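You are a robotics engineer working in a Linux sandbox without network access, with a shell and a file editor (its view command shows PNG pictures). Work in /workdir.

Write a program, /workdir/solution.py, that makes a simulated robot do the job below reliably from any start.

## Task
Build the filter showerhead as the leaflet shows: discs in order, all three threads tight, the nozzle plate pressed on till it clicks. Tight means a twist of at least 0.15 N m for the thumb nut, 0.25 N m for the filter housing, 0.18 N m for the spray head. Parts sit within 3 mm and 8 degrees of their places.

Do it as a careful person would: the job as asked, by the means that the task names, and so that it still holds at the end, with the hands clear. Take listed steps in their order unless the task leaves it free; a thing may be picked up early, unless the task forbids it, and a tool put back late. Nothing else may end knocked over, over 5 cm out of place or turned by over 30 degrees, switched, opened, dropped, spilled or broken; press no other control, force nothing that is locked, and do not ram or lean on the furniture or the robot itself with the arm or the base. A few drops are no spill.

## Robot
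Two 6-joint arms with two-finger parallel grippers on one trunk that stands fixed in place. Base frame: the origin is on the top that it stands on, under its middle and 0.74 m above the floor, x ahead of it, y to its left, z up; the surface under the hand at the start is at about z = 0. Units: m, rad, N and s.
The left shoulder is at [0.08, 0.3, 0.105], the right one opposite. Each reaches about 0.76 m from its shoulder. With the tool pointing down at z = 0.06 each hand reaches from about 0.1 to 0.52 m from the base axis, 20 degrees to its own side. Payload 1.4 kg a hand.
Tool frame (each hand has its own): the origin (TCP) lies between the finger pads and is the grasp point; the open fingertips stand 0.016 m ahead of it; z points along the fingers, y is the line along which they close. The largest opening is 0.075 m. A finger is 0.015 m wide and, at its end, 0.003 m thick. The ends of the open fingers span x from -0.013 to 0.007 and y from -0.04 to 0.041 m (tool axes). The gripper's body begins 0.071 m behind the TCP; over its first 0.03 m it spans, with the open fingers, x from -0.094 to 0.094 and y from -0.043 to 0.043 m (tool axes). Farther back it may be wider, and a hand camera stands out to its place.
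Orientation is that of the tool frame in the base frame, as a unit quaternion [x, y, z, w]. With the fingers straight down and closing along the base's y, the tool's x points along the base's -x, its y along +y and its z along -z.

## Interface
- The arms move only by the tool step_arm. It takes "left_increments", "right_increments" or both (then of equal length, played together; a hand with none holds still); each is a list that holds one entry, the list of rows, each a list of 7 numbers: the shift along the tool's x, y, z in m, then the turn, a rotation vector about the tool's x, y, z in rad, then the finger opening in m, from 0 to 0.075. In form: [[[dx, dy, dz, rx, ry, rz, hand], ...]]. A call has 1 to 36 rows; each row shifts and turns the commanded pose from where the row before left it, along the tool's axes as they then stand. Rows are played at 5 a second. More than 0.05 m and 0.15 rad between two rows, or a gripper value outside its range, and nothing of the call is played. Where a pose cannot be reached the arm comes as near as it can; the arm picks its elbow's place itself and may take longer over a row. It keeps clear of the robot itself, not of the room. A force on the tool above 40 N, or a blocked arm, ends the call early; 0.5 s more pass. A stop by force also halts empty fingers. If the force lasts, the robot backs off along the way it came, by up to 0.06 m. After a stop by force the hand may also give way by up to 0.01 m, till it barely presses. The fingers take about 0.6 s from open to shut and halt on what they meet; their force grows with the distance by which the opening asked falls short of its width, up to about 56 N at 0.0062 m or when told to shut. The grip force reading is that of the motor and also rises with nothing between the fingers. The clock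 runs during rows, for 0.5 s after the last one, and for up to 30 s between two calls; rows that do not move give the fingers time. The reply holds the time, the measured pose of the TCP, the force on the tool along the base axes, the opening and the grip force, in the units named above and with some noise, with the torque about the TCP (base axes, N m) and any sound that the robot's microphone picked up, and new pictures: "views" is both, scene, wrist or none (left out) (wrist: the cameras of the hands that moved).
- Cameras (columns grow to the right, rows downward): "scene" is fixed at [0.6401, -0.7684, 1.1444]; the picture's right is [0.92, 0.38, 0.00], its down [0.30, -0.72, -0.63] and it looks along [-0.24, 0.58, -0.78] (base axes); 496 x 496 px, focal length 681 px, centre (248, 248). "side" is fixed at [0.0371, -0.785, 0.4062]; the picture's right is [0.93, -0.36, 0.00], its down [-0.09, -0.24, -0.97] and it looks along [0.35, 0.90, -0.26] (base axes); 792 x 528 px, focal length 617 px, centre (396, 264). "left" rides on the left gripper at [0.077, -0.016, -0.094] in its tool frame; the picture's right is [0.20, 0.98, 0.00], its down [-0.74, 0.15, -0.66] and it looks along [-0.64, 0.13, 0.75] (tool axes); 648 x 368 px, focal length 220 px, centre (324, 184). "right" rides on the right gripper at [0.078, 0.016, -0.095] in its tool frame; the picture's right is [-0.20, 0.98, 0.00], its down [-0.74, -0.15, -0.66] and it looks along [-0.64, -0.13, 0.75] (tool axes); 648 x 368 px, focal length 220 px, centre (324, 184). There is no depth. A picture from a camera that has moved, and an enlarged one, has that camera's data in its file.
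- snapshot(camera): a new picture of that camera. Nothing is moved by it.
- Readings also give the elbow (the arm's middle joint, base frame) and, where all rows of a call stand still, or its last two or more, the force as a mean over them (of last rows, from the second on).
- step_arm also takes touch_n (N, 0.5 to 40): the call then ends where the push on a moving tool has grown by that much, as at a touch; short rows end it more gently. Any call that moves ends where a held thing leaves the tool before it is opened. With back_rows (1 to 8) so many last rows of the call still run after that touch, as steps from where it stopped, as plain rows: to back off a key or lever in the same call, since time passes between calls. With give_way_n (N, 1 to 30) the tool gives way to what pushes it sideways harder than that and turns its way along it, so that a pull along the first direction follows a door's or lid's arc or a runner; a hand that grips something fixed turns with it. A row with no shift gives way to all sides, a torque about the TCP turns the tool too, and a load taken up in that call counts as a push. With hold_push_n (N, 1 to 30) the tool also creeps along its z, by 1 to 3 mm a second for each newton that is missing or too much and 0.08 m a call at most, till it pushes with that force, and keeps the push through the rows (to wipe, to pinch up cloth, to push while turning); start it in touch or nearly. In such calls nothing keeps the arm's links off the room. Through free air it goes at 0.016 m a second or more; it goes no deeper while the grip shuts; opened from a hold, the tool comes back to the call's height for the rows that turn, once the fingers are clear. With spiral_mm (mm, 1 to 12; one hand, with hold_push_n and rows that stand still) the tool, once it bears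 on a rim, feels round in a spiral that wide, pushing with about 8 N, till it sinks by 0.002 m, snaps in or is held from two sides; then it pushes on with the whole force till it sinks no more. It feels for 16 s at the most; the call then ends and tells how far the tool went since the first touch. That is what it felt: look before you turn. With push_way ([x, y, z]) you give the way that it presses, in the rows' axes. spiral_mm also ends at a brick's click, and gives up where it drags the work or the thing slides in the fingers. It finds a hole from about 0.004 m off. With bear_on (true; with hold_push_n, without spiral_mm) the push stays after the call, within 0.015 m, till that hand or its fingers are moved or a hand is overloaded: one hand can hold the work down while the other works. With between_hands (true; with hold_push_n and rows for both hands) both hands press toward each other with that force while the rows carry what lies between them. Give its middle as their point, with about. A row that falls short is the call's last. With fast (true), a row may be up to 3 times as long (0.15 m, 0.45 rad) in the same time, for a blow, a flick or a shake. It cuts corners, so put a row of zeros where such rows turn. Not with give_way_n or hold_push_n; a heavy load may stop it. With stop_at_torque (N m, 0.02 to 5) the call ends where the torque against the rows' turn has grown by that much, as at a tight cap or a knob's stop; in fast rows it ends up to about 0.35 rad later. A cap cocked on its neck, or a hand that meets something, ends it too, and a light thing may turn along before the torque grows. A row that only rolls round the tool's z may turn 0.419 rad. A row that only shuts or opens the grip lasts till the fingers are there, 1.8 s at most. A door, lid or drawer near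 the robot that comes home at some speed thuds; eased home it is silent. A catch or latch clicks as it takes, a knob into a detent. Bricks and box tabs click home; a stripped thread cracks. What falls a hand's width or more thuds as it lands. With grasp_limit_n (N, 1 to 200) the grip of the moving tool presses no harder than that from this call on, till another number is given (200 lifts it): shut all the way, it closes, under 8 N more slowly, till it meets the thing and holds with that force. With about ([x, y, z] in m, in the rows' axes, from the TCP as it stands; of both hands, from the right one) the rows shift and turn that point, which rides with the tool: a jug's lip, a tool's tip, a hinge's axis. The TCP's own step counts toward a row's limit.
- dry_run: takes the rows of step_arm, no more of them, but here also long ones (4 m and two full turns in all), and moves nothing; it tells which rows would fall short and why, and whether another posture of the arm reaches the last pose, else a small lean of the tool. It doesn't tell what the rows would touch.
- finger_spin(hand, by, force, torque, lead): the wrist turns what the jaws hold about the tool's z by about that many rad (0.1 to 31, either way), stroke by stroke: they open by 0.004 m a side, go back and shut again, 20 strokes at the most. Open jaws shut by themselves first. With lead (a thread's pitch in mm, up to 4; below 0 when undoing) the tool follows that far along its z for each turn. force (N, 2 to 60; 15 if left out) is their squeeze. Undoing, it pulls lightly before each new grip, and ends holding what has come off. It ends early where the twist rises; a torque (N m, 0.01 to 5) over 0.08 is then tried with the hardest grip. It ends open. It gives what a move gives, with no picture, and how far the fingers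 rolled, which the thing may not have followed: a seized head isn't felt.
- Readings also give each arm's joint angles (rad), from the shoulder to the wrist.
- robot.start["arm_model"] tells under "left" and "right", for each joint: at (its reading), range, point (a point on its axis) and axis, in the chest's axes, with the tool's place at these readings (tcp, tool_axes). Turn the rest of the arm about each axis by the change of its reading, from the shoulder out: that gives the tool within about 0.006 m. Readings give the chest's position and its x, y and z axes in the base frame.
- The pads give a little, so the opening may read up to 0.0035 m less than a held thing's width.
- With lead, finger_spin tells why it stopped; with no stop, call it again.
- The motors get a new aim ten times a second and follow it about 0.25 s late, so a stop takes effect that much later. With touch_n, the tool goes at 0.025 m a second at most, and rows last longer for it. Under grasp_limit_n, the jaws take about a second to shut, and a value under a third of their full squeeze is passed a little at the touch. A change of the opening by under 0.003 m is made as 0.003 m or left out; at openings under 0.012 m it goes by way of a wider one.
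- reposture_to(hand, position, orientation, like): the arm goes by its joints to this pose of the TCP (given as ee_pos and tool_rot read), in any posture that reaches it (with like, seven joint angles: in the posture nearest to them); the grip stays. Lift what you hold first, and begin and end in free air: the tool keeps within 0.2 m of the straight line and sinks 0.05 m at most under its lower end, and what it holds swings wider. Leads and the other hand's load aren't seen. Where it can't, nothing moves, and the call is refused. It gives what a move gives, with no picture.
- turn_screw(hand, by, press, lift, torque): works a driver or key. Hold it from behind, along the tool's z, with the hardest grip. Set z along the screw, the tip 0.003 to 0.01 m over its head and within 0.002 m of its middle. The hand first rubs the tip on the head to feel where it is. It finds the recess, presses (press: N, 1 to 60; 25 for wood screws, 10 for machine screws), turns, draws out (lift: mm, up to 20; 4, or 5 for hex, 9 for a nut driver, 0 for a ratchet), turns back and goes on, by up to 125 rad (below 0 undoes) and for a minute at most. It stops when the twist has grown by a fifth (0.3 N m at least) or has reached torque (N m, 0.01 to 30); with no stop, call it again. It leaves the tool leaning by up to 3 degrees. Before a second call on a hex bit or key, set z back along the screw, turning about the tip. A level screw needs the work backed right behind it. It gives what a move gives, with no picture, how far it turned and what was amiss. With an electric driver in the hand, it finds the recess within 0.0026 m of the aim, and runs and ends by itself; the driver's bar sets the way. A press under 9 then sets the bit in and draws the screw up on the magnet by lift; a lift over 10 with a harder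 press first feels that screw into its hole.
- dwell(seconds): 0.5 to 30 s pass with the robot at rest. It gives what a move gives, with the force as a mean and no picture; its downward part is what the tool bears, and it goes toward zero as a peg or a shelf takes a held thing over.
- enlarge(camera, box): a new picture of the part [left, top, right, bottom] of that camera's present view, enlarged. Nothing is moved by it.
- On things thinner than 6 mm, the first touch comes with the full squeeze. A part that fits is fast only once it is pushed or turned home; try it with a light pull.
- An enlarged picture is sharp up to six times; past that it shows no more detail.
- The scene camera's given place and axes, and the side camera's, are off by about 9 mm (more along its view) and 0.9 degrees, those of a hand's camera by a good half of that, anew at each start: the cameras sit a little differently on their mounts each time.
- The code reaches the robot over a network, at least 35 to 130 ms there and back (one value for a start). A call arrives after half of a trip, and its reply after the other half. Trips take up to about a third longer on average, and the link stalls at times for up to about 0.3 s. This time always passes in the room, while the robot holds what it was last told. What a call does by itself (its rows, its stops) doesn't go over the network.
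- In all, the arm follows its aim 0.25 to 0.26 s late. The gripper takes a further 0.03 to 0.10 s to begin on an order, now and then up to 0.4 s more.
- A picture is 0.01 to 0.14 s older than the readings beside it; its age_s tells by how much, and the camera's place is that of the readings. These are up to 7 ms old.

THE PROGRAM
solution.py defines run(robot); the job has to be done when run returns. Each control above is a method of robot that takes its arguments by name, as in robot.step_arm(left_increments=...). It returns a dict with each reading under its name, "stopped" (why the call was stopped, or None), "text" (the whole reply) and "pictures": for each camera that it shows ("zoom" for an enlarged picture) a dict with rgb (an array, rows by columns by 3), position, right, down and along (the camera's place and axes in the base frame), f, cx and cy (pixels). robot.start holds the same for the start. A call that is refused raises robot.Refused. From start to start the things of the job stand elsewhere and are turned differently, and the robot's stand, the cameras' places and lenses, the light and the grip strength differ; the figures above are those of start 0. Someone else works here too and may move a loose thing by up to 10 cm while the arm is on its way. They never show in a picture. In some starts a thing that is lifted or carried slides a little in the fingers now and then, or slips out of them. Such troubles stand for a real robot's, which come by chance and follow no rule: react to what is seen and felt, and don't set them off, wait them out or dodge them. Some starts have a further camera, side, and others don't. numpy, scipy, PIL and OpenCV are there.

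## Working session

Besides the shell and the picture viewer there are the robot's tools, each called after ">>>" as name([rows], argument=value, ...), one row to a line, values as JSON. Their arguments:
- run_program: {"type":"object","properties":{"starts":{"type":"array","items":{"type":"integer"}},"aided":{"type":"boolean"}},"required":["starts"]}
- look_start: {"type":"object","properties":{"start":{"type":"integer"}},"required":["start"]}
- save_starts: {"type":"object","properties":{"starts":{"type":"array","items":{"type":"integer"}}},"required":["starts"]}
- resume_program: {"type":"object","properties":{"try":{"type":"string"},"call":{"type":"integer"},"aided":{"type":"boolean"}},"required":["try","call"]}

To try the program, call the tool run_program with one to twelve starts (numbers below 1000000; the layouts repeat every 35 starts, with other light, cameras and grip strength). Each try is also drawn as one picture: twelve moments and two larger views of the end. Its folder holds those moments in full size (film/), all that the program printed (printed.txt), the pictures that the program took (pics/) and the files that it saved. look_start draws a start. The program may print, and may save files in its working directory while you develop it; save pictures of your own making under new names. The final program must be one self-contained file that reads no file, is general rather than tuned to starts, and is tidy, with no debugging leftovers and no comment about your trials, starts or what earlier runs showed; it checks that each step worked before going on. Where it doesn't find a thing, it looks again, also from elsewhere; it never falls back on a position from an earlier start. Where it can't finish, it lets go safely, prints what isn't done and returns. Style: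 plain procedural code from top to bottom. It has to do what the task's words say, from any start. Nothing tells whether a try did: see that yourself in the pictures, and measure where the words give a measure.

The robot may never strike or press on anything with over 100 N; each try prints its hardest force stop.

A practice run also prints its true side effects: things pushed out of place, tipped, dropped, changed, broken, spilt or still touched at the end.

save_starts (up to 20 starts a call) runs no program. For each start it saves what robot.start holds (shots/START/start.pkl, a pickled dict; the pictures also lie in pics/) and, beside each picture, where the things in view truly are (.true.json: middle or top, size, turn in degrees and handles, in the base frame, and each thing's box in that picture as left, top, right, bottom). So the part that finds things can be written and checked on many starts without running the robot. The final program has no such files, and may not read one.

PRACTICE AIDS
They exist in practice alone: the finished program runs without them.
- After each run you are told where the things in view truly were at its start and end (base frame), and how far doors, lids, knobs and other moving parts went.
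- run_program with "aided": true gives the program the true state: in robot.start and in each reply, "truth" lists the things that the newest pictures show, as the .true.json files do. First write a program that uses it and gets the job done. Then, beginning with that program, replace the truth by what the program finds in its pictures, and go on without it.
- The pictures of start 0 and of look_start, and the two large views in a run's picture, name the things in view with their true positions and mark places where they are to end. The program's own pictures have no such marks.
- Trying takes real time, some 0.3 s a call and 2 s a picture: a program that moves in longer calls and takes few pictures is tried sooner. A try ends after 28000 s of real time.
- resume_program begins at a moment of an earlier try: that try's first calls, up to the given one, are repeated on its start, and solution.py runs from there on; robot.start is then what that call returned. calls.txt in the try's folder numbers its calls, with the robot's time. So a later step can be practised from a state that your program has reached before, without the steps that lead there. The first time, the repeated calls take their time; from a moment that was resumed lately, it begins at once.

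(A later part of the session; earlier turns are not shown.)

```bash
cd /workdir && cat src/k_fit.py src/l_run.py src/dev.py; cat mk.sh; cat e51.py
```

```text
# ---------------------------------------------------------------- putting a part on the tower

def watch_tower(hand, height, heading):
    """Sets a hand's camera to see the tower across a heading; tells whether it got there."""
    swing = (heading - bearing(hand, tower_at(0))) % np.pi - np.pi / 2
    return look_at(hand, tower_at(height), 0.7, 0.25, swing, 0, [post(tower_at(0), 0.085, 0.4)])


def tower_view(hand, thing):
    """A close-up of a part at the tower, with the camera placed by the tower itself; None if that is not made out."""
    view, tower = close_up(hand, thing["p"] - 0.005 * UP, 0.045), dict(things["stand"], play=(0.003, 0.0005, 0.01))
    if refine([tower], [view], (6, 3, 1.5, 0.7))[0] < 0.2:
        return None
    if thing["name"] in RINGS:
        view = filtered(view, RINGS[thing["name"]][0])
    back, height = rot(np.cross(tower["axis"], UP)), thing["p"][2]
    state["askew", hand] = tower["p"] + height * tower["axis"] - tower_at(height)
    return dict(view, p=tower_at(0) + back @ (view["p"] - tower["p"]), R=back @ view["R"], tower=things["stand"])


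def seen_on_tower(guesses, hands, reach):
    """A part at the tower as the hands' cameras show it; None if they show it near none of the guesses."""
    weights, places = [], []
    for hand in hands:
        view = tower_view(hand, guesses[0])
        part, sure = best_fit([dict(guess, play=(reach / 2000, reach / 2000, 0.1)) for guess in guesses], view, reach) if view else (None, 0)
        if view: trace("tower", view, [things["stand"], part], f"{hand} {sure:.2f} {np.round((part['p'] - tower_at(0)) * 1000, 1)} {np.round(np.degrees(part['axis'])[:2], 1)} {np.round(state['askew', hand] * 1000, 1)}", [things["stand"], guesses[0]])  # dev
        if sure > 0.25:
            side = unit(np.cross(UP, part["p"] - view["p"]))
            weights.append(sure ** 2 * (np.outer(side, side) + 0.03 * np.eye(3)))
            places.append(weights[-1] @ np.array([part["p"], part["axis"]]).T)
            guesses, reach = [part] + guesses, min(reach, 5)
    if not weights:
        return None
    p, axis = np.linalg.solve(sum(weights), sum(places)).T
    return dict(guesses[0], p=p, axis=unit(axis))


def swivelled(hand, angle):
    """The held part as it would be had it turned between the fingertips."""
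    thing, (p, axes) = in_hand(hand), pose(hand)
    tips, turned = p + axes @ CORNER, rot(angle * axes[:, 1])
    return dict(thing, p=tips + turned @ (thing["p"] - tips), axis=turned @ thing["axis"])


def align(hand, hands, goal):
    """Measures how the part sits in the fingers and brings it upright to the goal over the tower."""
    for reach in (10, 4, 4, 4):
        if not holding(hand, held["name"]):
            raise Slip(f"the {held['name']} is no longer in the fingers")
        part = seen_on_tower([swivelled(hand, angle) for angle in (0, 0.2, -0.2, 0.4, -0.4)], hands, reach)
        if part is None:
            raise Trouble(f"the {held['name']} is not seen in the fingers")
        say("  off", np.round((part["p"] - goal) * 1000, 1), np.round(np.degrees(part["axis"][:2]), 1))  # dev
        keep_in_hand(hand, part)
        axis = part["axis"] if held["name"] == "seal" else UP
        settle(hand, *carry_pose(hand, goal, axis=axis), 0.0007, 4)
        if norm((part["p"] - goal)[:2]) < 0.002 and norm(part["axis"] - axis) < 0.05:
            return


def lower(hand, name, offset):
    """Lets the held part down to where it lands; tells whether it got there."""
    entry, lands = PARTS[name]["entry"], PARTS[name]["lands"]
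    axis = in_hand(hand)["axis"] if name == "seal" else UP
    sink(hand, *carry_pose(hand, tower_at(max(entry - 0.006, lands - 0.002)) + offset, axis=axis), 0.015)
    say("  sunk", np.round((in_hand(hand)["p"] - tower_at(0)) * 1000, 1), status(hand))  # dev
    if in_hand(hand)["p"][2] > max(entry - 0.003, lands + 0.002):
        return False
    if lands < entry - 0.007:
        sink(hand, *carry_pose(hand, tower_at(lands - 0.002) + offset), 0.008)
        say("  landed", np.round((in_hand(hand)["p"] - tower_at(0)) * 1000, 1), status(hand))  # dev
    return in_hand(hand)["p"][2] < lands + 0.003 + 0.3 * max(entry - lands, 0)


def rise(hand, height):
    p, axes = pose(hand)
    glide(hand, p + height * UP, axes, 0.008)


def put_on(name):
    """Fetches a part and lets it go on the tower."""
    hand, tilt = fetch(name)
    heading, over = best_at_tower(hand, name, tilt)[1], max(PARTS[name]["entry"] + 0.008, PARTS[name]["lands"] + 0.002)
    p, axes = carry_pose(hand, tower_at(0), tool_axes(heading, tilt))
    travel(hand, joints_for(hand, p + clear_height(name) * UP, axes))
    hands = [hand, OTHER[hand]] if watch_tower(OTHER[hand], over, heading) else [hand]
    glide(hand, p + (over + 0.002) * UP, axes, 0.006)
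    settle(hand, p + over * UP, axes, 0.001, 3)
    for offset in np.vstack([np.zeros((2, 3)), hoop(1.2, 0, 4)]):
        align(hand, hands, tower_at(over) + offset)
        if lower(hand, name, offset):
            break
        rise(hand, over - in_hand(hand)["p"][2])
    else:
        raise Trouble(f"the {name} does not go on")
    let_go(hand)
    note(dict(things[name], p=tower_at(PARTS[name]["lands"]), axis=UP))
    rise(hand, clear_height(name) - PARTS[name]["lands"])
    return hands


# ---------------------------------------------------------------- driving a part home

def tips_height(hand):
    p, axes = pose(hand)
    return (p + axes @ CORNER)[2]


def tips_over(name, tilt, gap, wish=None):
    """Brings the handiest pair of fingertips over the tower, along a wished heading; gives the hand, heading and pose for height 0."""
    axes = tool_axes(HEADINGS, tilt)
    p = tower_at(0) - axes @ CORNER
    costs = {hand: heading_costs(hand, name, p, axes, gap) + (0 if wish is None else 4 * np.sin(HEADINGS - wish) ** 2) for hand in SIDE}
    hand = min(SIDE, key=lambda hand: costs[hand].min())
    k = costs[hand].argmin()
    if np.isinf(costs[hand][k]):
        raise Trouble(f"neither hand can press on the {name}")
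    travel(OTHER[hand], REST)
    fingers(hand, gap)
    travel(hand, joints_for(hand, p[k] + (clear_height(name) + 0.01) * UP, axes[k]))
    return hand, HEADINGS[k], p[k], axes[k]


def bear_down(hand, goal, force):
    """Pushes down toward a posture ever harder, up to a force or a snap, and eases off; tells whether a snap was heard."""
    heard, push = False, 0
    while push < force and not heard:
        if not follow(hand, [goal] * 3, 1, push + np.array([1, 2, 3])):
            return "heard:" in state["reply"]["text"]
        heard, push = "heard:" in state["reply"]["text"], push + 3
        state["zs"] = state.get("zs", [])[:push // 3 - 1] + [round(float(tips_height(hand)) * 1000, 1)]  # dev
    say("  pushed", push, state["zs"], status(hand))  # dev
    follow(hand, [joints(hand)] * (push // 3 + 1), 1, np.arange(push, -1, -3))
    return heard


def comb_once(name, wish, centring, force):
    """Centres a ring if asked and pushes it down with a fingertip on each side; gives the heading and how far over its seat it is felt."""
    entry, seat, (outer, height) = PARTS[name]["entry"], PARTS[name]["seat"], size_of(name)
    wide, top = 2 * outer + 0.016, seat + height
    hand, heading, p, axes = tips_over(name, np.radians(50), wide, wish)
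    glide(hand, p + (entry + 0.015) * UP, axes, 0.008)
    settle(hand, p + (entry + 0.013) * UP, axes, 0.001, 3)
    view = close_up(hand, tower_at(entry - 0.012), 0.045)
    askew, sure = tower_in(view, entry)
    trace("comb", view, [state["tower"]], f"{hand} {np.degrees(heading):.0f} {sure:.2f} {np.round(askew[0] * 1000, 1)}", [things["stand"]])  # dev
    p = p + (sure > 0.2) * (askew[0] @ axes[:, 1]) * axes[:, 1]
    if centring:
        sink(hand, p + (seat + 0.003) * UP, axes)
        fingers(hand, 2 * outer - 0.001, 3, 0.0031)
        say("  centred", round(tips_height(hand) * 1000, 1), status(hand), state["gaps"])  # dev
        fingers(hand, wide)
        trace("combed", close_up(hand, tower_at(top), 1.7 * size_of(name)[0]), [], "centred")  # dev
        glide(hand, p + (entry + 0.014) * UP, axes, 0.005)
    fingers(hand, RINGS[name][0])
    settle(hand, p + (entry + 0.012) * UP, axes, 0.0007, 3)
    sink(hand, p + (top - 0.001) * UP, axes, 0.03)
    say("  combed", round(tips_height(hand) * 1000, 1))  # dev
    bear_down(hand, joints_for(hand, p + top * UP, axes), force)
    miss = tips_height(hand) - top
    trace("combed", close_up(hand, tower_at(top), 1.7 * size_of(name)[0]), [], f"{miss * 1000:.1f}")  # dev
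    rise(hand, clear_height(name) - tips_height(hand))
    return heading, miss


def comb(name):
    """Pushes a ring down from several directions; tells whether it is felt in its seat from two that cross."""
    depth, force = PARTS[name]["entry"] - PARTS[name]["seat"], RINGS[name][1]
    first, miss = comb_once(name, None, True, force)
    misses = [miss]
    for count, angle in enumerate(np.radians([90, 0, 135, 45, 135, 0, 90])):
        if misses[-1] < -0.0035:
            return False
        misses.append(comb_once(name, first + angle, misses[-1] > depth / 2 - 0.001, force + 3 * (count > 0 and misses[-1] > 0.002))[1])
        if np.abs(misses[-2:]).max() < 0.002:
            break
    return np.abs(misses[-2:]).max() < 0.0035


def press(name):
    """Presses on the middle of the plate with the shut fingertips; tells whether it clicked."""
    hand, _, p, axes = tips_over(name, np.radians(40), 0.0)
    top = PARTS[name]["lands"] + size_of(name)[1]
    sink(hand, p + (top - 0.002) * UP, axes)
    clicked = bear_down(hand, joints(hand), 36)
    rise(hand, 0.03)
    return clicked


def twist(hand):
    """The clockwise twist that a hand puts on the tower."""
    return reading(hand, "moment")[2] + np.cross(pose(hand)[0] - tower_at(0), reading(hand, "ft_force"))[2]


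def heading_of(hand):
    return np.arctan2(*pose(hand)[1][1::-1, 2])


def widest_stroke(name):
    """The hand and tilt that turn a part farthest at one go, the heading at which to come down, and the stroke's first and last."""
    strokes = []
    for hand in SIDE:
        for rank, tilt in enumerate(PARTS[name]["tilts"]):
            cost, heading = best_at_tower(hand, name, tilt)
            turns = np.radians(np.arange(-120, 121, 5))
            p, axes = hold_pose(name, tower_at(PARTS[name]["seat"]), UP, heading + turns, tilt)
            free = np.isfinite(awkwardness(hand, p[:, None], axes[:, None], around_tower(name), gap_for(name)))
            ends = np.r_[turns[~free | (slack(joints_for(hand, p, axes)) < 0.08)], turns[[0, -1]]]
            first, last = ends[ends >= 0].min() - 0.09, ends[ends <= 0].max() + 0.09
            strokes.append((cost + 0.1 * rank + last - first, hand, tilt, heading, heading + first, heading + last))
    if np.isinf(min(strokes)[0]):
        raise Trouble(f"neither hand can turn the {name}")
    return min(strokes)[1:]


def swing_round(hand, name, height, tilt, headings, **options):
    """Turns a hand about the tower through these headings; tells whether nothing stopped it."""
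    return follow(hand, joints_for(hand, *hold_pose(name, tower_at(height), UP, np.array(headings), tilt)), **options)


def steps(start, end, size):
    return np.linspace(start, end, int(abs(end - start) / size) + 2)[1:]


def tighten(hand, name, height, tilt, last):
    """Turns a snug part on by small steps, up to the last heading; tells whether its twist was read twice in a row."""
    (snug, tight), heading, twists = THREADS[name], heading_of(hand), [0, 0]
    while min(twists[-2:]) < tight and heading > last and len(twists) < 40 and (len(twists) < 14 or max(twists[-3:]) > snug - 0.05):
        heading -= 0.0125 * (twists[-1] < tight)
        swing_round(hand, name, height, tilt, [heading], rest=2)
        twists.append(twist(hand))
    say("  twists", np.round(twists[2:], 2))  # dev
    return min(twists[-2:]) >= tight


def screw(name):
    """Runs a part down its thread stroke by stroke and tightens it; tells whether the twist was reached."""
    hand, tilt, middle, first, last = widest_stroke(name)
    say("  screw", hand, np.degrees([tilt, middle, first, last]).round())  # dev
    height, heading, done = PARTS[name]["lands"], middle, False
    travel(OTHER[hand], REST)
    fingers(hand, gap_for(name))
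    travel(hand, joints_for(hand, *hold_pose(name, tower_at(clear_height(name)), UP, heading, tilt)))
    glide(hand, *hold_pose(name, tower_at(height), UP, heading, tilt), 0.008)
    for _ in range(int(60 / (first - last))):
        swing_round(hand, name, height, tilt, steps(heading, first, 0.13))
        settle(hand, *hold_pose(name, tower_at(height), UP, first, tilt), 0.001, 3)
        gripped = grip(hand, name, 200 if name == "thumb nut" else PARTS[name]["grip"])
        if gripped and not swing_round(hand, name, height, tilt, steps(first, last, 0.08), push=2, stop_at_torque=THREADS[name][0]):
            done = tighten(hand, name, height, tilt, last)
        heading = heading_of(hand)
        say("  stroke", np.degrees(heading).round(), round(twist(hand), 2), round(height * 1000, 1), round((tips_height(hand) - PARTS[name]["tips"]) * 1000, 1), width(hand))  # dev
        height = max(PARTS[name]["seat"], height - PITCH * (first - heading) / (2 * np.pi))
        follow(hand, [joints(hand)] * 2)
        fingers(hand, gap_for(name))
        if done or not gripped:
            break
    swing_round(hand, name, height, tilt, steps(heading, middle, 0.13))
    rise(hand, clear_height(name) - height)
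    return done


# ---------------------------------------------------------------- the job

def on_tower(name):
    """Guesses for a part on the tower, from its seat up to where it enters."""
    heights = np.linspace(PARTS[name]["seat"], PARTS[name]["entry"], int((PARTS[name]["entry"] - PARTS[name]["seat"]) / 0.008) + 2)
    return [dict(things[name], p=tower_at(height), axis=UP) for height in heights[:5]]


def look_on_tower(name):
    """The part as a look at the tower from the side shows it, or None."""
    for hand in SIDE:
        travel(hand, REST)
    for hand in sorted(SIDE, key=lambda hand: norm(tower_at(0) - foot(hand))):
        if watch_tower(hand, PARTS[name]["seat"], bearing(hand, tower_at(0)) + np.pi / 2):
            part = seen_on_tower(on_tower(name), [hand], 6)
            travel(hand, REST)
            if part is not None:
                return part
    return None


def seated(name, part):
    return part is not None and norm(part["p"] - tower_at(PARTS[name]["seat"])) < 0.003 and norm(part["axis"][:2]) < 0.12


def drive_home(name, hands):
    """Pushes, screws or presses a part into its seat, as it needs; tells whether it sits there."""
    if name in RINGS:
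        return comb(name)
    if name in THREADS or name == "nozzle plate":
        return (screw if name in THREADS else press)(name) and seated(name, look_on_tower(name))
    return seated(name, seen_on_tower(on_tower(name), hands[-1:], 6)) or seated(name, look_on_tower(name))


def empty_hands():
    """Lays down what a hand still holds, and takes both hands away."""
    for hand in SIDE:
        if len(load[hand]):
            (put_aside if holding(hand, held["name"]) else let_go)(hand)
    for hand in sorted(SIDE, key=lambda hand: norm(pose(hand)[0] - tower_at(0.15))):
        travel(hand, REST)


def fit(name):
    """Puts a part on the tower, drives it home and makes sure that it sits there."""
    for left in range(5, -1, -1):
        try:
            hands = put_on(name)
            break
        except Trouble as trouble:
            say("TROUBLE", trouble); truth(name)  # dev
            if not left or not len(load[held.get("hand", "left")]):
                raise
            note(dict(things[name], p=in_hand(held["hand"])["p"] * [1, 1, 0]))
            empty_hands()
            find_again(name, middle_of(things[name]))
    if not drive_home(name, hands):
        raise Trouble(f"the {name} does not sit in its place")
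    seat = PARTS[name]["seat"]
    shape = KINDS[name][1] + [0, seat, 0]
    note(dict(things[name], p=tower_at(seat), axis=UP))
    things["stand"]["shape"] = np.vstack([things["stand"]["shape"], [0, shape[0, 1], 0], shape, [0, shape[-1, 1], 0]])
    built.append(name)


def assemble():
    for name in PARTS:
        if name not in built:
            fit(name)
            done_with(name)  # dev


def run(robot):
    begin(robot)
    try:
        survey()
        done_with("survey")  # dev
        assemble()
    except (Trouble, robot.Refused) as trouble:
        print(f"Stopped: {trouble}. Not done: {', '.join(name for name in PARTS if name not in built)}.")
        checkpoint("stopped")  # dev
    try:
        empty_hands()
    except (Trouble, robot.Refused) as trouble:
        print(f"The hands are not clear: {trouble}.")


# ---- development only
import pickle, time, os, resource
np.set_printoptions(precision=4,suppress=True,linewidth=200)
rad=np.radians
_command=command
def say(*a): open('log.txt','a').write(' '.join(str(x) for x in a)+'\n')
def command(name,**kw):
    r=_command(name,**kw); state['n']=state.get('n',0)+1
    if r.get('stopped'): say('STOP',state['n'],r['stopped'][:150])
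    for l in r["text"].split("\n") if name!="dry_run" else []:
        if ('sound' in l or 'heard' in l or 'reach' in l or 'commanded' in l) and not l.startswith('stopped'): say('  TEXT',state['n'],l[:200])
    for t in r.get('truth',[]) or []: state.setdefault('truth',{})[t['name']]=t
    return r
SLIM=('hand','other','q','gap','f','c','rgb','p','R','tower')
def slim(v): return {k:x for k,x in v.items() if k in SLIM}
def checkpoint(tag):
    s={k:v for k,v in state.items() if k not in('robot','views')}
    for h in SIDE:
        if ('tips',h) in s: s['tips',h]=({k:x for k,x in state['tips',h][0].items() if k in('hand','q','gap','f','c')},state['tips',h][1])
    s['reply']={k:v for k,v in state['reply'].items() if k!='pictures'}
    if 'views' in state and state.get('saved') is not state['views']:
        state['viewfile']=s['viewfile']=f'views_{state["n"]}.pkl'; pickle.dump([slim(v) for v in state['views']],open(s['viewfile'],'wb')); state['saved']=state['views']
    s.pop('saved',None)
    pickle.dump((s,errors,aim,opening,load,things,held,built),open(f'ck_{tag.replace(" ","_")}.pkl','wb')); say('== checkpoint',tag,'call',state['n'],'t',state['reply']['t'],'cpu',round(time.process_time()),'MB',resource.getrusage(resource.RUSAGE_SELF).ru_maxrss//1024,'wall',round(time.time())%100000)
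def done_with(tag):
    if tag=='survey': say(' '.join(f"{n[:4]}:{t.get('sure',0)*100:.0f}" for n,t in things.items()))
    checkpoint(tag)
def restore(robot,path):
    s,*rest=pickle.load(open('/workdir/runs/'+path,'rb')); state.update(s,robot=robot)
    for a,b in zip((errors,aim,opening,load,things,held),rest): a.update(b)
    if len(rest)>6: built[:]=rest[6]; state['views']=pickle.load(open('/workdir/runs/'+os.path.dirname(path)+'/'+s['viewfile'],'rb'))
def status(h):
    return f"n{state['n']} F {reading(h,'ft_force')} w {width(h)} g {reading(h,'grasp_force')}"
TN={'first mesh':'mesh','second mesh':'mesh','housing':'filter housing','seal':'housing seal','washer':'rubber','copper disc':'copper','clay disc':'clay','zeolite disc':'zeo','carbon disc':'carb','calcium disc':'calc'}
def trace(tag,view,objs,text,first=(),n=None):
    if n is None: say(' ',tag,state['n'],text)
    os.makedirs('views',exist_ok=True)
    pickle.dump(dict(slim(view),objs=objs,first=first,text=text,errors=dict(errors),cast=state.get(('cast',view['hand']))),open(f'views/{state["n"]:04d}_{"" if n is None else "%02d_"%n}{tag}.pkl','wb'))
def truth(name,h=None):
    if 'truth' not in state: return
    r=command('step_arm',left_increments=[still('left',1)],views='both')
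    for t in r.get('truth',[]):
        if t['name'].startswith(TN.get(name,name)):
            say('  TRUE',name,np.round(np.array(t['centre'])*1000).astype(int),'tilt',t['tilt'],'yaw',t['yaw'],'size',t['size'])
def resume(robot,table):
    t=robot.start['t']; path=min(table,key=lambda k:abs(table[k]-t))
    restore(robot,path); state['reply']=robot.start
    for h in SIDE: opening[h]=round(width(h),4) if width(h)<0.07 else WIDE; load[h]=(); rebase(h)
    say('resumed',path); return path
def show(*heads):
    print(''.join(l[:150] for l in open('log.txt') if l.strip().startswith(heads)))
cat src/[a-z]_*.py src/dev.py $1 > solution.py
def ring_pose(hand,name):
    v=tower_view(hand,tower_at(PARTS[name]['entry']-0.005))
    v.pop('grain',0); red=painted(v,'red')[...,:1].astype(np.float32)/200
    v['soft']=soft(v)*red+0.7*(1-red)
    L=[(z,np.zeros(3)) for z in (60.5,64,67,70,73)]+[(z,a) for z in (63.5,67,70) for a in hoop(120,0,8)]+[(66.5,a) for a in hoop(220,0)]+[(70,a) for a in hoop(360,0)]
    G=[dict(things[name],p=tower_at(z/1000)+a*0.03*norm(a),axis=unit(UP+a),play=(0.0015,0.003,0.1)) for z,a in L]
    g,s=best_fit(G,v,4)
    trace('ring',v,[g],f"{s:.2f} {np.round((g['p']-tower_at(0))*1000,1)} tilt {np.degrees(np.arccos(g['axis'][2])):.0f} low {np.degrees(np.arctan2(g['axis'][1],g['axis'][0])):.0f}")
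    return g
def hover(name,gap,wish):
    hand,heading,p,axes=tips_over(name,np.radians(50),gap,wish)
    glide(hand,p+(PARTS[name]['entry']+0.017)*UP,axes,0.008)
    settle(hand,p+(PARTS[name]['entry']+0.015)*UP,axes,0.001,3)
    return hand,p,axes
def run(robot):
    path=resume(robot,{'054_start7/ck_survey.pkl':194.9,'054_start3/ck_survey.pkl':191.1})
    name='seal'; note(dict(things[name],p=tower_at(0.07),axis=UP)); truth(name)
    hand,p,axes=hover(name,0.05,None); g=ring_pose(hand,name); rise(hand,0.1)
    low=np.arctan2(g['axis'][1],g['axis'][0])
    hand,p,axes=hover(name,0.0498,low+np.pi/2)
    high=g['p']+0.005*g['axis']+0.0272*unit(UP-g['axis']*g['axis'][2])
    side=np.sign((high-tower_at(0))@axes[:,1])*axes[:,1]
    askew,sure=tower_in(close_up(hand,tower_at(0.062),0.045),0.074)
    fingers(hand,0.07)
    off=(high-tower_at(0)+askew[0]-side*(0.035+0.0015))*[1,1,0]; say('  off',off*1000,side)
    glide(hand,p+off+0.09*UP,axes,0.004); settle(hand,p+off+0.089*UP,axes,0.0007,4)
    sink(hand,p+off+0.066*UP,axes,0.03); say('  combed',tips_height(hand)*1000,status(hand)); truth(name)
    trace('combed',close_up(hand,tower_at(0.065),0.05),[],'')
    bear_down(hand,joints(hand),9); trace('combed',close_up(hand,tower_at(0.065),0.05),[],''); truth(name)
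    rise(hand,0.12)
    for a in (90,0):
        comb_once(name,low+np.radians(a),False,6); truth(name)
    show('comb ','pushed','TRUE','STOP','ring','combed','off')
```

```bash
cd /workdir && cat t_ring.py; echo ------; cat t_align.py; echo -----; cat tr.py; echo ----; cat summ.py; echo ----; cat sub.py; echo; cat off.py | head -80; ls runs | tail -30
```

```text
from off import *
fake(0); ims=[]
for f in sorted(glob.glob(f'runs/{sys.argv[1]}/views/*_combed.pkl'))[:int(sys.argv[2])]:
    v=fix(pickle.load(open(f,'rb'))); errors.update(v['errors'])
    s,*rest=pickle.load(open(f'runs/{sys.argv[1]}/ck_survey.pkl','rb')); things.update(rest[4]); state['mount']=s['mount']
    askew,sure=tower_in(v,0.065)
    G=[dict(things['seal'],p=tower_at(0.0635)+askew[0],axis=unit(UP+h*120),play=(0.002,0.003,0.1)) for h in hoop(1,0,6)]+[dict(things['seal'],p=tower_at(z)+askew[0],axis=UP,play=(0.002,0.003,0.1)) for z in (0.06,0.064,0.068)]
    S=[refine([g],[v],(3,2,1,0.5))[0] for g in G]; g=G[np.argmax(S)]
    p,A=true_pose(v['hand'],v['q']); T=p+tip_corners(v['gap'])@A.T-tower_at(0)-askew[0]
    print(f[-15:-11],v['text'],'sure',round(sure,2),round(max(S),2),'ring',np.round((g['p']-askew[0]-tower_at(0))*1000,1),np.degrees(g['axis'][:2]).round(1),'tips',np.round(T*1000,1).tolist())
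    if f[-15:-11] in sys.argv[3:]: ims.append(flip(draw(v,np.vstack([g['p']+contour(v,g)[0][::3],p+tip_corners(v['gap'])@A.T]),(0,255,0),k=2))[100:600,250:1050])
if ims: montage(ims,2,'/workdir/m.png',0.9)
------
from off import *
import off
fake(0); R={}; ims=[]
def run_pair(VS):
    Q=[placed(slim(v)) for v in VS]; log=[]
    off.close_up=lambda *a: Q.pop(0)
    off.trace=lambda tag,view,objs,text,first=(): log.append((view,objs[1],float(text.split()[1])))
    v=VS[0]; g=v['first'][1]; things['stand']=v['first'][0]
    p,axes=true_pose(v['hand'],v['q']); tips=p+axes@CORNER
    G=[dict(g,p=tips+rot(a*axes[:,1])@(g['p']-tips),axis=rot(a*axes[:,1])@g['axis']) for a in (0,0.2,-0.2,0.4,-0.4)]
    part=seen_on_tower(G,[x['hand'] for x in VS],10)
    H=turn(2,np.arctan2(axes[1,2],axes[0,2]))
    return g,part,log,H
for d in sorted(glob.glob('runs/05[24]_start*')):
    F=sorted(glob.glob(d+'/views/*_tower.pkl')); N=[int(os.path.basename(f)[:4]) for f in F]
    for f,n in zip(F,N):
        if n+1 in N:
            VS=[fix(pickle.load(open(x,'rb'))) for x in (f,F[N.index(n+1)])]
            name=VS[0]['first'][1]['name']
            if len(sys.argv)>1 and name not in sys.argv[1:]: continue
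            errors.update(VS[0]['errors'])
            for v in VS: state['cast',v['hand']]=v['cast']
            g,part,log,H=run_pair(VS)
            s=f"{d[5:8]}:{d[14:]}:{n} {name[:6]:6} "+' | '.join(f"{s:.2f} "+' '.join(f'{x:5.1f}' for x in np.r_[(o['p']-g['p'])@H*1000,np.degrees((o['axis']-g['axis'])@H)[:2]]) for v,o,s in log)
            if len(sys.argv)>1 or len(log)<2 or min(x[2] for x in log)<0.35 or norm(log[0][1]['p']-log[1][1]['p'])>0.004: print(s)
            if len(log)==2: R.setdefault(name if 'disc' not in name else 'disc',[]).append(np.r_[log[0][2]*10,log[1][2]*10,(part['p']-g['p'])@H*1000,(log[0][1]['p']-part['p'])@H*1000,np.degrees((part['axis']-g['axis'])@H)[:2]])
            ims+=[flip(draw(v,o['p']+contour(v,o)[0],(0,255,0)))[40:240,200:450] for v,o,s in log]
np.set_printoptions(precision=1)
for k,r in R.items(): print(k,len(r),np.mean(r,0),np.std(r,0))
if len(sys.argv)>1: montage(ims,6,'m.png',1)
-----
from off import *
fake(0)
ims=[]
kw=dict(a.split('=') for a in sys.argv[1:] if '=' in a); cols=int(kw.get('cols',4)); scale=float(kw.get('scale',0.6)); plain=kw.get('plain')
for spec in [a for a in sys.argv[1:] if '=' not in a]:
    run,st,sel=spec.split(':')
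    for f in sorted(glob.glob(f'runs/{run}_start{st}/views/*.pkl')):
        b=os.path.basename(f)[:-4]; n=int(b[:4])
        if not any((x.isalpha() and b.endswith('_'+x)) or (not x.isalpha() and int(x.split('-')[0])<=n<=int(x.split('-')[-1])) for x in sel.split(',')): continue
        v=fix(pickle.load(open(f,'rb'))); errors.update(v.get('errors',{})); im=v['rgb'].copy()
        if not plain:
            for o,c in zip(v.get('objs',[]),[(255,0,0),(0,255,0),(255,255,0)]):
                if o['shape'] is not None: draw(v,o['p']+contour(v,o)[0][::2],c,im)
        im=flip(im); cv2.putText(im,f'{st}:{b} '+v.get('text','')[:36],(4,20),0,0.6,(255,255,0),2); ims.append(im)
montage(ims,min(cols,len(ims)),'/workdir/m.png',scale); print(len(ims))
----
import sys,re,glob
for d in sorted(glob.glob(f'/workdir/runs/{sys.argv[1]}_start*'),key=lambda d:int(d.split('start')[1])):
    if len(sys.argv)>2 and d.split('start')[1] not in sys.argv[2:]: continue
    L=open(d+'/log.txt').read().split('\n'); out=[]; ev=[]; seg=[]
    for l in L:
        seg.append(l)
        if l.startswith(('STOP','SLIP','TROUBLE','  TRUE','  near','  far','NOTE')) and 'torque' not in l: ev.append(re.sub(r'stopped in |\(the readings.*|; the commanded.*','',l)[:130])
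        if 'heard' in l: ev.append(l[:60])
        if l.startswith('== check'):
            m=re.match(r'== checkpoint (.*) call (\d+) t ([\d.]+)',l); c=lambda k:sum(x.startswith(k) for x in seg)
            out.append(f"{m[1][:5]}@{m[2]}"+''.join(f' {t}{c(k)}' for t,k,n in (('T','  take',1),('A','  off',2),('S','  sunk',1),('C','  comb ',0),('K','  stroke',0)) if c(k)>n)); seg=[]; t=m[3]
    print('##',d.split('/')[-1],'t',t,open(d+'/printed.txt').read().strip()[:100]); print('  '+' | '.join(out))
    for e in ev: print('    ',e)
----
def sub(f,a,b,n=1):
    p='/workdir/src/'+f; s=open(p).read(); assert s.count(a)>=1,(f,a); open(p,'w').write(s.replace(a,b))
def between(f,a,b,new):
    p='/workdir/src/'+f; s=open(p).read(); i=s.index(a); j=s.index(b,i+1) if b else len(s); open(p,'w').write(s[:i]+new+s[j:])

import pickle,sys,numpy as np,glob
exec(''.join(open(f).read() for f in sorted(glob.glob('/workdir/src/[a-z]_*.py'))+['/workdir/src/dev.py']))
from tools import montage
class Rb: pass
def fake(start):
    r=Rb(); r.start=pickle.load(open(f'/workdir/shots/{start}/start.pkl','rb')); begin(r)
def fix(v):
    o=v.get('other',REST); v['other']=o if isinstance(o,tuple) else (o,WIDE); return v
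def views(run,tag="*"): return [fix(dict(pickle.load(open(f,"rb")),name=f.split("/")[-1][:-4])) for f in sorted(glob.glob(f"/workdir/runs/{run}{chr(42) if len(run)==3 else str()}/views/*_{tag}.pkl"))]
def flip(im): return np.ascontiguousarray(im[::-1,::-1])
def draw(v,X,col=(255,0,0),im=None,k=1):
    if im is None: im=cv2.resize(v['rgb'],None,fx=k,fy=k,interpolation=cv2.INTER_CUBIC)
    for u in (project(v,X)+0.5)*k-0.5:
        if abs(u).max()<5000: cv2.circle(im,tuple(np.round(u*16).astype(int)),8,col,-1,cv2.LINE_AA,4)
    return im
def gridpic(v,o,ax,r,z0,z1,s=0.0001,every=0.005):
    ax=np.array(ax,float); u=unit(np.cross(ax,v['p']-o))
    a,z=np.meshgrid(np.arange(-r,r,s),np.arange(z1,z0,-s)); m=project(v,o+a[...,None]*u+z[...,None]*ax).astype(np.float32)
    im=cv2.remap(v['rgb'],m,None,2)
    for k in range(int(np.ceil(z0/every)),int(z1/every)+1):
        i=min(im.shape[0]-1,int(round((z1-k*every)/s))); im[i,::5]=(255,0,0); cv2.putText(im,str(round(k*every*1000)),(0,i),0,0.4,(255,255,0))
    for k in range(-int(r/every),int(r/every)+1): im[::5,min(im.shape[1]-1,int(round((r+k*every)/s)))]=(255,0,0)
    return im
def bundle(V,shapefn,d0,p0,ax0=UP,sp=(0.01,0.01,1e-5),sa=1e-5,sd=0.002,reaches=(12,8,5,3,2,1.5,1.5),group=None,sv=(0.001,0.003)):
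    """dims d (mm), pose, per-view perturbation"""
    d0=np.array(d0,float); n=len(d0); group=group or list(range(len(V))); G=max(group)+1
    sig=np.r_[np.ones(n)*sd*1000,sp,[sa]*3,np.tile([sv[0]]*3+[sv[1]]*3,G)]; x=np.zeros(len(sig))
    def un(x):
        y=x*sig; W=[dict(v,p=v['p']+y[n+6+6*g:n+9+6*g],R=rot(y[n+9+6*g:n+12+6*g])@v['R']) for v,g in zip(V,group)]
        return d0+y[:n],np.array(p0)+y[n:n+3],rot(y[n+3:n+6]),W
    def sh(d): return np.array(shapefn(*d),float)*[0.001,0.001,1]
    for v in V: soft(v)
    for w in reaches:
        d,p,A,W=un(x); S=sh(d); M=[]
        for v in W:
            ax=A@ax0; P,nr=contour(v,S,p,ax); E,wt=edges(v,project(v,p+P),nr,w)
            z=P@ax; rad_=P-z[:,None]*ax; r=norm(rad_); rz=np.c_[r,z]
            a,b=S[:-1,:2],S[1:,:2]; t=np.clip(((rz[:,None]-a)*(b-a)).sum(-1)/(((b-a)**2).sum(-1)+1e-14),0,1); k=norm(a+t[...,None]*(b-a)-rz[:,None]).argmin(1)
            M.append((unit(rad_)@A,k,t[np.arange(len(k)),k],nr,E,wt))
        def f(x):
            d,p,A,W=un(x); S=sh(d); out=[]
            for v,(u,k,t,nr,E,wt) in zip(W,M):
                rz=S[k,:2]+t[:,None]*(S[k+1,:2]-S[k,:2]); X=p+(u*rz[:,:1]+rz[:,1:]*ax0)@A.T
                out.append(((project(v,X)-E)*nr).sum(1)*wt)
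            return np.r_[np.concatenate(out),0.3*np.repeat(x,10)]
        r=least_squares(f,x,loss='cauchy',f_scale=max(0.6,w/4),max_nfev=15); x=r.x
    d,p,A,W=un(x); print('dims',np.round(d,2),'p',np.round(p*1000,1),'ax',np.round(A@ax0,3),'res',np.median(abs(r.fun)).round(2))
    return d,p,A@ax0,W,[flip(draw(v,p+contour(v,sh(d),p,A@ax0)[0])) for v in W]
def top(v,c,z,r=0.07,s=0.0004):
    x,y=np.meshgrid(np.arange(-r,r,s),np.arange(r,-r,-s)); m=project(v,np.stack([x+c[0],y+c[1],0*x+z],-1)).astype(np.float32); im=cv2.remap(v['rgb'],m,None,2)
    k=int(0.01/s+.5); im[::k,::3]=255; im[::3,::k]=255
    return im
STARTS=[0,3,6,8,12,13,16,20,24,29,30,33]
WORLD=pickle.load(open('/workdir/W.pkl','rb'))
def survey_views(s,tag='wide'):
    fake(s); V=views(f'020_start{s}',tag)
    for v in V: v.setdefault('other',REST); placed(v)
    if tag=='wide':
        for h in SIDE: find_cast([v for v in V if v['hand']==h])
    return V

def rough_views(s):
    V=survey_views(s); e,off=pickle.load(open('/workdir/rough.pkl','rb'))[s]; errors.update(e)
    for h in SIDE: find_tips([v for v in V if v['hand']==h])
    for v in V: placed(v)
    return V,[dict(t,centre=np.array(t['centre'])+[*off,0]) for t in WORLD[s%35]]

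def fine_views(s):
    V,T=rough_views(s); e,th=pickle.load(open(f'/workdir/fine{s}.pkl','rb')); errors.update(e)
    for v in V: placed(v)
    G=np.array([t['p'][:2] for t in th[:-1]]); TT=np.array([t['centre'][:2] for t in T]); d=G[:,None]-TT; off=np.median(d[np.arange(len(G)),norm(d).argmin(1)],0)
    return V,[dict(t,centre=t['centre']+[*off,0]) for t in T],th
def ck(path):
    s,*rest=pickle.load(open('/workdir/runs/'+path,'rb')); state.update(s)
    for a,b in zip((errors,aim,opening,load,things,held),rest): a.update(b)
def traces(run,lo=0,hi=99999,tag='*',cols=4,scale=0.6,pick=None):
    ims=[]
    for v in views(run,tag):
        n=int(v['name'][:4])
        if not lo<=n<=hi or (pick and n not in pick): continue
049_start5
050_start0
050_start13
050_start2
050_start5
051_start13
051_start2
051_start5
051_start8
052_start0
052_start1
052_start3
052_start5
053_start10
053_start2
053_start3
053_start4
053_start6
053_start7
053_start8
053_start9
054_start2
054_start3
054_start4
054_start6
054_start7
055_start7
056_start3
057_start7
058_start3
```

```bash
cd /workdir && cat t_reach.py; echo -----; cat t_far.py; echo ----; cat tf.py; echo ---; cat runs/058*7/log.txt | cut -c1-200; echo; cat runs/058*3/log.txt | cut -c1-200
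```

```text
from off import *
fake(3); restore(state['robot'],'054_start3/ck_stopped.pkl')
t=things['copper disc']; print(t['p'],things['leaflet']['p'],np.degrees(things['leaflet']['yaw']), errors['left'][FOOT])
for tilt in (10,20,30,38,42,45,48):
    p,axes=hold_pose('copper disc',t['p'],UP,HEADINGS,rad(tilt)); out=[]
    for k in range(len(HEADINGS)):
        q=joints_for('left',p[k]+LIFTS,np.broadcast_to(axes[k],(4,3,3))); s=slack(q)
        if s[0]>-0.15:
            room,tips=rooms('left',q,obstacles('copper disc'),gap_for('copper disc'))
            out.append(f"{np.degrees(HEADINGS[k]):.0f}:{s[0]:.2f}/{s.min():.2f},{room[:,~tips].min()*1000:.0f}")
    print(tilt,' '.join(out))
print(q, state['robot'].start['arm_model']['left'])
-----
from off import *
for s,T in enumerate(WORLD):
    out=[]
    for t in T:
        if t['name'] in('leaflet','masking tape'): continue
        c=np.array(t['centre']); d=min(norm((c-foot(h))[:2]) for h in SIDE)
        if d>0.565 or c[0]<0.1: out.append(f"{t['name'][:6]}:{d*1000:.0f}" + (f"({c[0]:.2f},{c[1]:.2f})" if c[0]<0.1 else ''))
    if out: print(s,len(T),' '.join(out))
----
from off import *
import time
TN={'first mesh':'mesh','second mesh':'mesh','housing':'filter housing','seal':'housing seal','washer':'rubber','copper disc':'copper','clay disc':'clay','zeolite disc':'zeo','carbon disc':'carb','calcium disc':'calc'}
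def report(s,T):
    D={}
    for n,t in things.items():
        P=[np.array(x['centre']) for x in T if x['name'].startswith(TN.get(n,n))]
        if P: D[n]=min((middle_of(t)-x for x in P),key=lambda d:norm(d[:2]))
    off=np.median(list(D.values()),0)*[1,1,0]
    return f'{s} '+' '.join(f"{n[:4]}:{t.get('sure',0)*100:.0f}"+(f"({norm((D[n]-off)[:2])*1000:.0f})" if n in D else f"[{np.degrees(t['yaw'])%180:.0f}]")+(f"t{np.degrees(np.arccos(t['axis'][2])):.0f}" if n in('seal','washer') else '') for n,t in things.items())
if __name__=='__main__':
  for s in map(int,sys.argv[1:]):
    things.clear(); V=survey_views(s); t0=time.time()
    for h in SIDE: find_tips([v for v in V if v['hand']==h])
    identify(V); print(report(s,WORLD[s%35]),round(time.time()-t0),flush=True)
    pickle.dump((dict(errors),dict(things)),open(f'id{s}.pkl','wb'))
---

resumed 054_start3/ck_survey.pkl
  TRUE seal [432 133  72] tilt 4 yaw -111.0 size [0.059, 0.059, 0.005]
  ring 65 0.69 [ 0.3 -1.3 69. ] tilt 4 low -28
  off [  1.3042 -16.2227   0.    ] [-0.6691  0.7431  0.    ]
  combed 76.53189313951259 n89 F [ 2.4 -4.2  4.6] w 0.0697 g 0.1
  TRUE seal [432 133  72] tilt 4 yaw -111.0 size [0.059, 0.059, 0.005]
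  combed 91 
  pushed 9 [76.2, 74.6, 72.7] n94 F [ 0.5 -2.  10.2] w 0.0695 g 0.1
  combed 96 
  TRUE seal [432 133  72] tilt 4 yaw -111.0 size [0.059, 0.059, 0.005]
  comb 103 left 42 0.69 [0.8 0.8 0.8]
  combed 75.3
  pushed 6 [74.7, 72.5] n118 F [-1.3 -2.3  9.8] w 0.0497 g 0.0
  combed 120 10.6
  TRUE seal [432 133  72] tilt 4 yaw -111.0 size [0.059, 0.059, 0.005]
  comb 128 left -24 0.64 [-0.6  0.7 -0.7]
  combed 74.3
  pushed 6 [72.6, 69.2] n146 F [ 1.1 -0.4  7.2] w 0.0499 g 0.1
  combed 148 6.5
  TRUE seal [432 133  70] tilt 8 yaw -111.0 size [0.059, 0.059, 0.005]cat: 'runs/058*7/log.txt': No such file or directory
```

```bash
cd /workdir && for r in 055_start7 056_start3 057_start7; do echo "## $r"; cut -c1-170 runs/$r/log.txt | head -70; done; for r in 052_start0 052_start1 052_start5 054_start4 054_start2 054_start6 054_start3; do echo "## $r"; grep -E "comb|pushed|centred" runs/$r/log.txt | cut -c1-70 | head -14 | tr '\n' ';' ; echo; done
```

```text
## 055_start7
resumed 054_start7/ck_survey.pkl
  TRUE seal [360   1  69] tilt 13 yaw -47.0 size [0.059, 0.059, 0.005]
  comb 66 right 42 0.58 [-1.  -0.9  0.3]
  combed 77.7
  pushed 15 [70.9, 69.3, 67.0, 65.3, 63.7] n88 F [ 2.6  1.3 14.5] w 0.0513 g 6.7
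  combed 90 3.0
  TRUE seal [359   1  69] tilt 13 yaw -46.0 size [0.059, 0.059, 0.005]
  comb 97 right 108 0.57 [-1.1 -0.2  0.5]
  combed 72.4
  pushed 15 [71.9, 68.8, 67.9, 67.0, 65.9] n123 F [-1.5  2.5 14.5] w 0.05 g 0.0
  combed 125 4.4
  TRUE seal [359   1  68] tilt 12 yaw -47.0 size [0.059, 0.059, 0.005]
  comb 132 right 42 0.58 [-1.4 -0.2  0.3]
  combed 76.4
  pushed 15 [74.8, 68.6, 66.9, 64.8, 63.6] n153 F [ 1.   0.8 14.2] w 0.0511 g 6.7
  combed 155 2.8
  TRUE seal [359   1  69] tilt 12 yaw -47.0 size [0.059, 0.059, 0.005]
## 056_start3
resumed 054_start3/ck_survey.pkl
  TRUE seal [432 133  72] tilt 4 yaw -111.0 size [0.059, 0.059, 0.005]
  comb 65 left -24 0.72 [ 0.5  1.8 -0.4]
  combed 74.4
  pushed 15 [72.7, 68.9, 65.7, 64.4, 63.0] n85 F [ 1.8 -1.5 13.4] w 0.0502 g 0.4
  combed 87 2.5
  TRUE seal [431 133  68] tilt 11 yaw -111.0 size [0.059, 0.059, 0.005]
  comb 96 left 42 0.68 [0.8 0.9 0.8]
  combed 74.3
  pushed 15 [73.0, 71.6, 70.4, 69.2, 66.5] n119 F [ 0.3  0.  15.5] w 0.0515 g 8.9
  combed 121 6.1
  TRUE seal [432 133  68] tilt 11 yaw -111.0 size [0.059, 0.059, 0.005]
  comb 129 left -24 0.68 [ 0.2  1.6 -0.5]
  combed 71.3
  pushed 15 [69.4, 67.0, 65.0, 64.0, 63.0] n156 F [ 1.8 -0.5 13.8] w 0.0499 g 0.4
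  combed 158 3.2
  TRUE seal [431 134  68] tilt 10 yaw -111.0 size [0.059, 0.059, 0.005]
## 057_start7
resumed 054_start7/ck_survey.pkl
  TRUE seal [360   1  69] tilt 13 yaw -47.0 size [0.059, 0.059, 0.005]
  ring 65 0.55 [-0.1  0.7 66.2] tilt 13 low 123
  off [-9.2363  8.3097  0.    ] [ 0.5878 -0.809  -0.    ]
  combed 78.32921811102604 n88 F [0.6 1.7 3.6] w 0.0698 g 0.0
  TRUE seal [360   1  69] tilt 13 yaw -47.0 size [0.059, 0.059, 0.005]
  combed 90 
  pushed 9 [77.3, 66.9, 30.6] n93 F [ 0.6 -0.5  0.3] w 0.0698 g 0.0
  combed 95 
  TRUE seal [359   1  66] tilt 5 yaw -47.0 size [0.059, 0.059, 0.005]
  comb 102 right 36 0.61 [-1.1 -0.8  0.3]
  combed 70.1
  pushed 6 [69.7, 65.3] n126 F [-1.   0.3  7.2] w 0.0499 g 0.6
  combed 128 1.9
  TRUE seal [359   1  64] tilt 0 yaw -47.0 size [0.059, 0.059, 0.005]
  comb 135 right 108 0.52 [-0.8  0.4  0.6]
  combed 67.3
  pushed 6 [66.9, 65.6] n159 F [ 0.8 -0.2  7.8] w 0.0499 g 0.0
  combed 161 2.1
  TRUE seal [359   1  63] tilt 0 yaw -47.0 size [0.059, 0.059, 0.005]
## 052_start0
  comb 98 left 0.76 [0.9 1.7 0.3];  centred 61.7 n110 F [ 0.4 -0.2 -0.7] w 0.058 g 55.2 [10.9  9.3  8.1 ;  combed 112 centred;  combed 73.1;  pushed 6 67.6 n141 F [ 0.9 -1.   6.7] w 0.0519 g 0.1;  combed 143 4.4;  comb 150 left 0.78 [-0.4  0.7  0.6];  centred 61.1 n160 F [-2.9  1.3  2.5] w 0.0602 g 2.3 [11.9  9.3  7.1 ;  combed 162 centred;  combed 69.6;  pushed 6 66.1 n191 F [ 0.8 -1.5  6.9] w 0.0519 g 0.1;  combed 193 2.4;  comb 199 left 0.78 [0.3 0.6 0. ];  combed 71.7;
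## 052_start1
  comb 93 right 0.74 [-0.6  0.8 -0.4];  centred 62.0 n103 F [ 1.3  0.9 -0.1] w 0.0578 g 3.9 [ 8.2  7.5  5.3 ;  combed 105 centred;  combed 65.6;  pushed 6 63.9 n132 F [ 0.  -0.2  6.3] w 0.0519 g 0.0;  combed 134 0.4;  comb 139 right 0.75 [-0.8  0.3  0.2];  combed 65.9;  pushed 6 64.5 n166 F [ 0.2 -0.3  7.1] w 0.0519 g 0.1;  combed 168 0.9;  comb 1137 right 0.54 [-2.7 -0.9 -0. ];  centred 199.3 n1147 F [0.6 0.4 0.8] w 0.0196 g 1.9 [12.9 12.5  9.8  ;  combed 1149 centred;  combed 201.4;
## 052_start5
  comb 89 right 0.78 [-0.6 -0.4 -0.3];  centred 62.1 n98 F [-0.9 -0.7 -0.2] w 0.058 g 57.5 [9.1 7.8 5.5 4.7 ;  combed 100 centred;  combed 70.2;  pushed 6 68.9 n131 F [-0.6 -0.5  8.7] w 0.052 g 0.1;  combed 133 5.2;  comb 139 right 0.81 [-1.8  2.   0.1];  centred 62.0 n148 F [0.7 0.2 1. ] w 0.0577 g 3.0 [10.7  8.2  7.8  5.;  combed 150 centred;  combed 68.4;  pushed 6 65.3 n180 F [-0.2 -0.5  7.8] w 0.0517 g 0.3;  combed 182 1.7;  comb 187 right 0.72 [-1.5  0.7  0.1];  combed 67.9;
## 054_start4
  comb 92 right 36 0.72 [-0.8 -0.5 -0.3];  centred 61.1 n101 F [-0.5 -1.1  0.9] w 0.0577 g 7.8 [10.1  8.4  7.  ;  combed 103 centred;  combed 69.1;  pushed 6 65.8 n127 F [1.  0.6 5.7] w 0.0497 g 0.0;  combed 129 1.9;  comb 134 right -24 0.71 [-1.6  0.6  0.1];  combed 66.0;  pushed 6 64.4 n162 F [-1.1 -1.7  8. ] w 0.0499 g 0.2;  combed 164 1.2;  comb 1320 right 36 0.56 [-2.4 -1.4 -0.2];  centred 198.6 n1328 F [0.5 0.5 0.9] w 0.0198 g 5.8 [ 9.4  8.7  6.4  ;  combed 1330 centred;  combed 201.3;
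## 054_start2
  comb 89 right 12 0.64 [ 0.1 -0.3  0.1];  centred 60.2 n98 F [ 1.5 -0.9  0.6] w 0.0608 g 3.9 [10.7  9.2  7.1  ;  combed 100 centred;  combed 67.3;  pushed 6 64.5 n132 F [0.7 0.6 7.1] w 0.0498 g 0.1;  combed 134 1.0;  comb 140 right 96 0.66 [-0.6  1.3  0.3];  combed 66.2;  pushed 6 64.6 n169 F [-0.3 -0.8  5. ] w 0.0498 g 0.0;  combed 171 1.0;
## 054_start6
  comb 84 left -36 0.66 [-0.1  0.3 -0.4];  centred 62.0 n91 F [0.5 0.3 0.9] w 0.0581 g 53.0 [9.4 8.4 5.8 4.2 3.;  combed 93 centred;  combed 65.5;  pushed 6 64.0 n121 F [ 0.8 -0.5  6.2] w 0.0499 g 0.1;  combed 123 0.1;  comb 128 left -102 0.70 [ 1.2  0.4 -0.3];  combed 65.4;  pushed 6 64.0 n155 F [ 0.  -0.3  6.7] w 0.0499 g 0.1;  combed 157 0.3;  comb 1119 left -36 0.55 [-2.2  2.5 -0.1];  centred 199.2 n1136 F [ 1.1 -0.2 -0.1] w 0.0191 g 0.0 [17.6 17.6 16.;  combed 1138 centred;  combed 200.0;
## 054_start3
  comb 87 left -24 0.73 [ 0.1  1.6 -0.3];  centred 62.0 n96 F [-0.7  1.1 -0.2] w 0.0583 g 7.0 [10.4  8.8  6.4  ;  combed 98 centred;  combed 74.3;  pushed 6 69.0 n119 F [-0.3  0.1  7.9] w 0.0495 g 0.1;  combed 121 6.1;  comb 126 left 42 0.69 [ 0.1 -0.5  0.5];  centred 62.6 n134 F [-0.9  0.2  1.7] w 0.0581 g 9.1 [11.1  9.   6.4 ;  combed 136 centred;  combed 75.0;  pushed 6 72.4 n156 F [ 0.  -3.8 11.1] w 0.0497 g 0.0;  combed 158 9.9;  comb 163 left -24 0.73 [ 0.   1.9 -0.4];  centred 61.1 n173 F [ 1.  -1.   0.4] w 0.0579 g 55.9 [ 9.1  7.8  5.6;
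```

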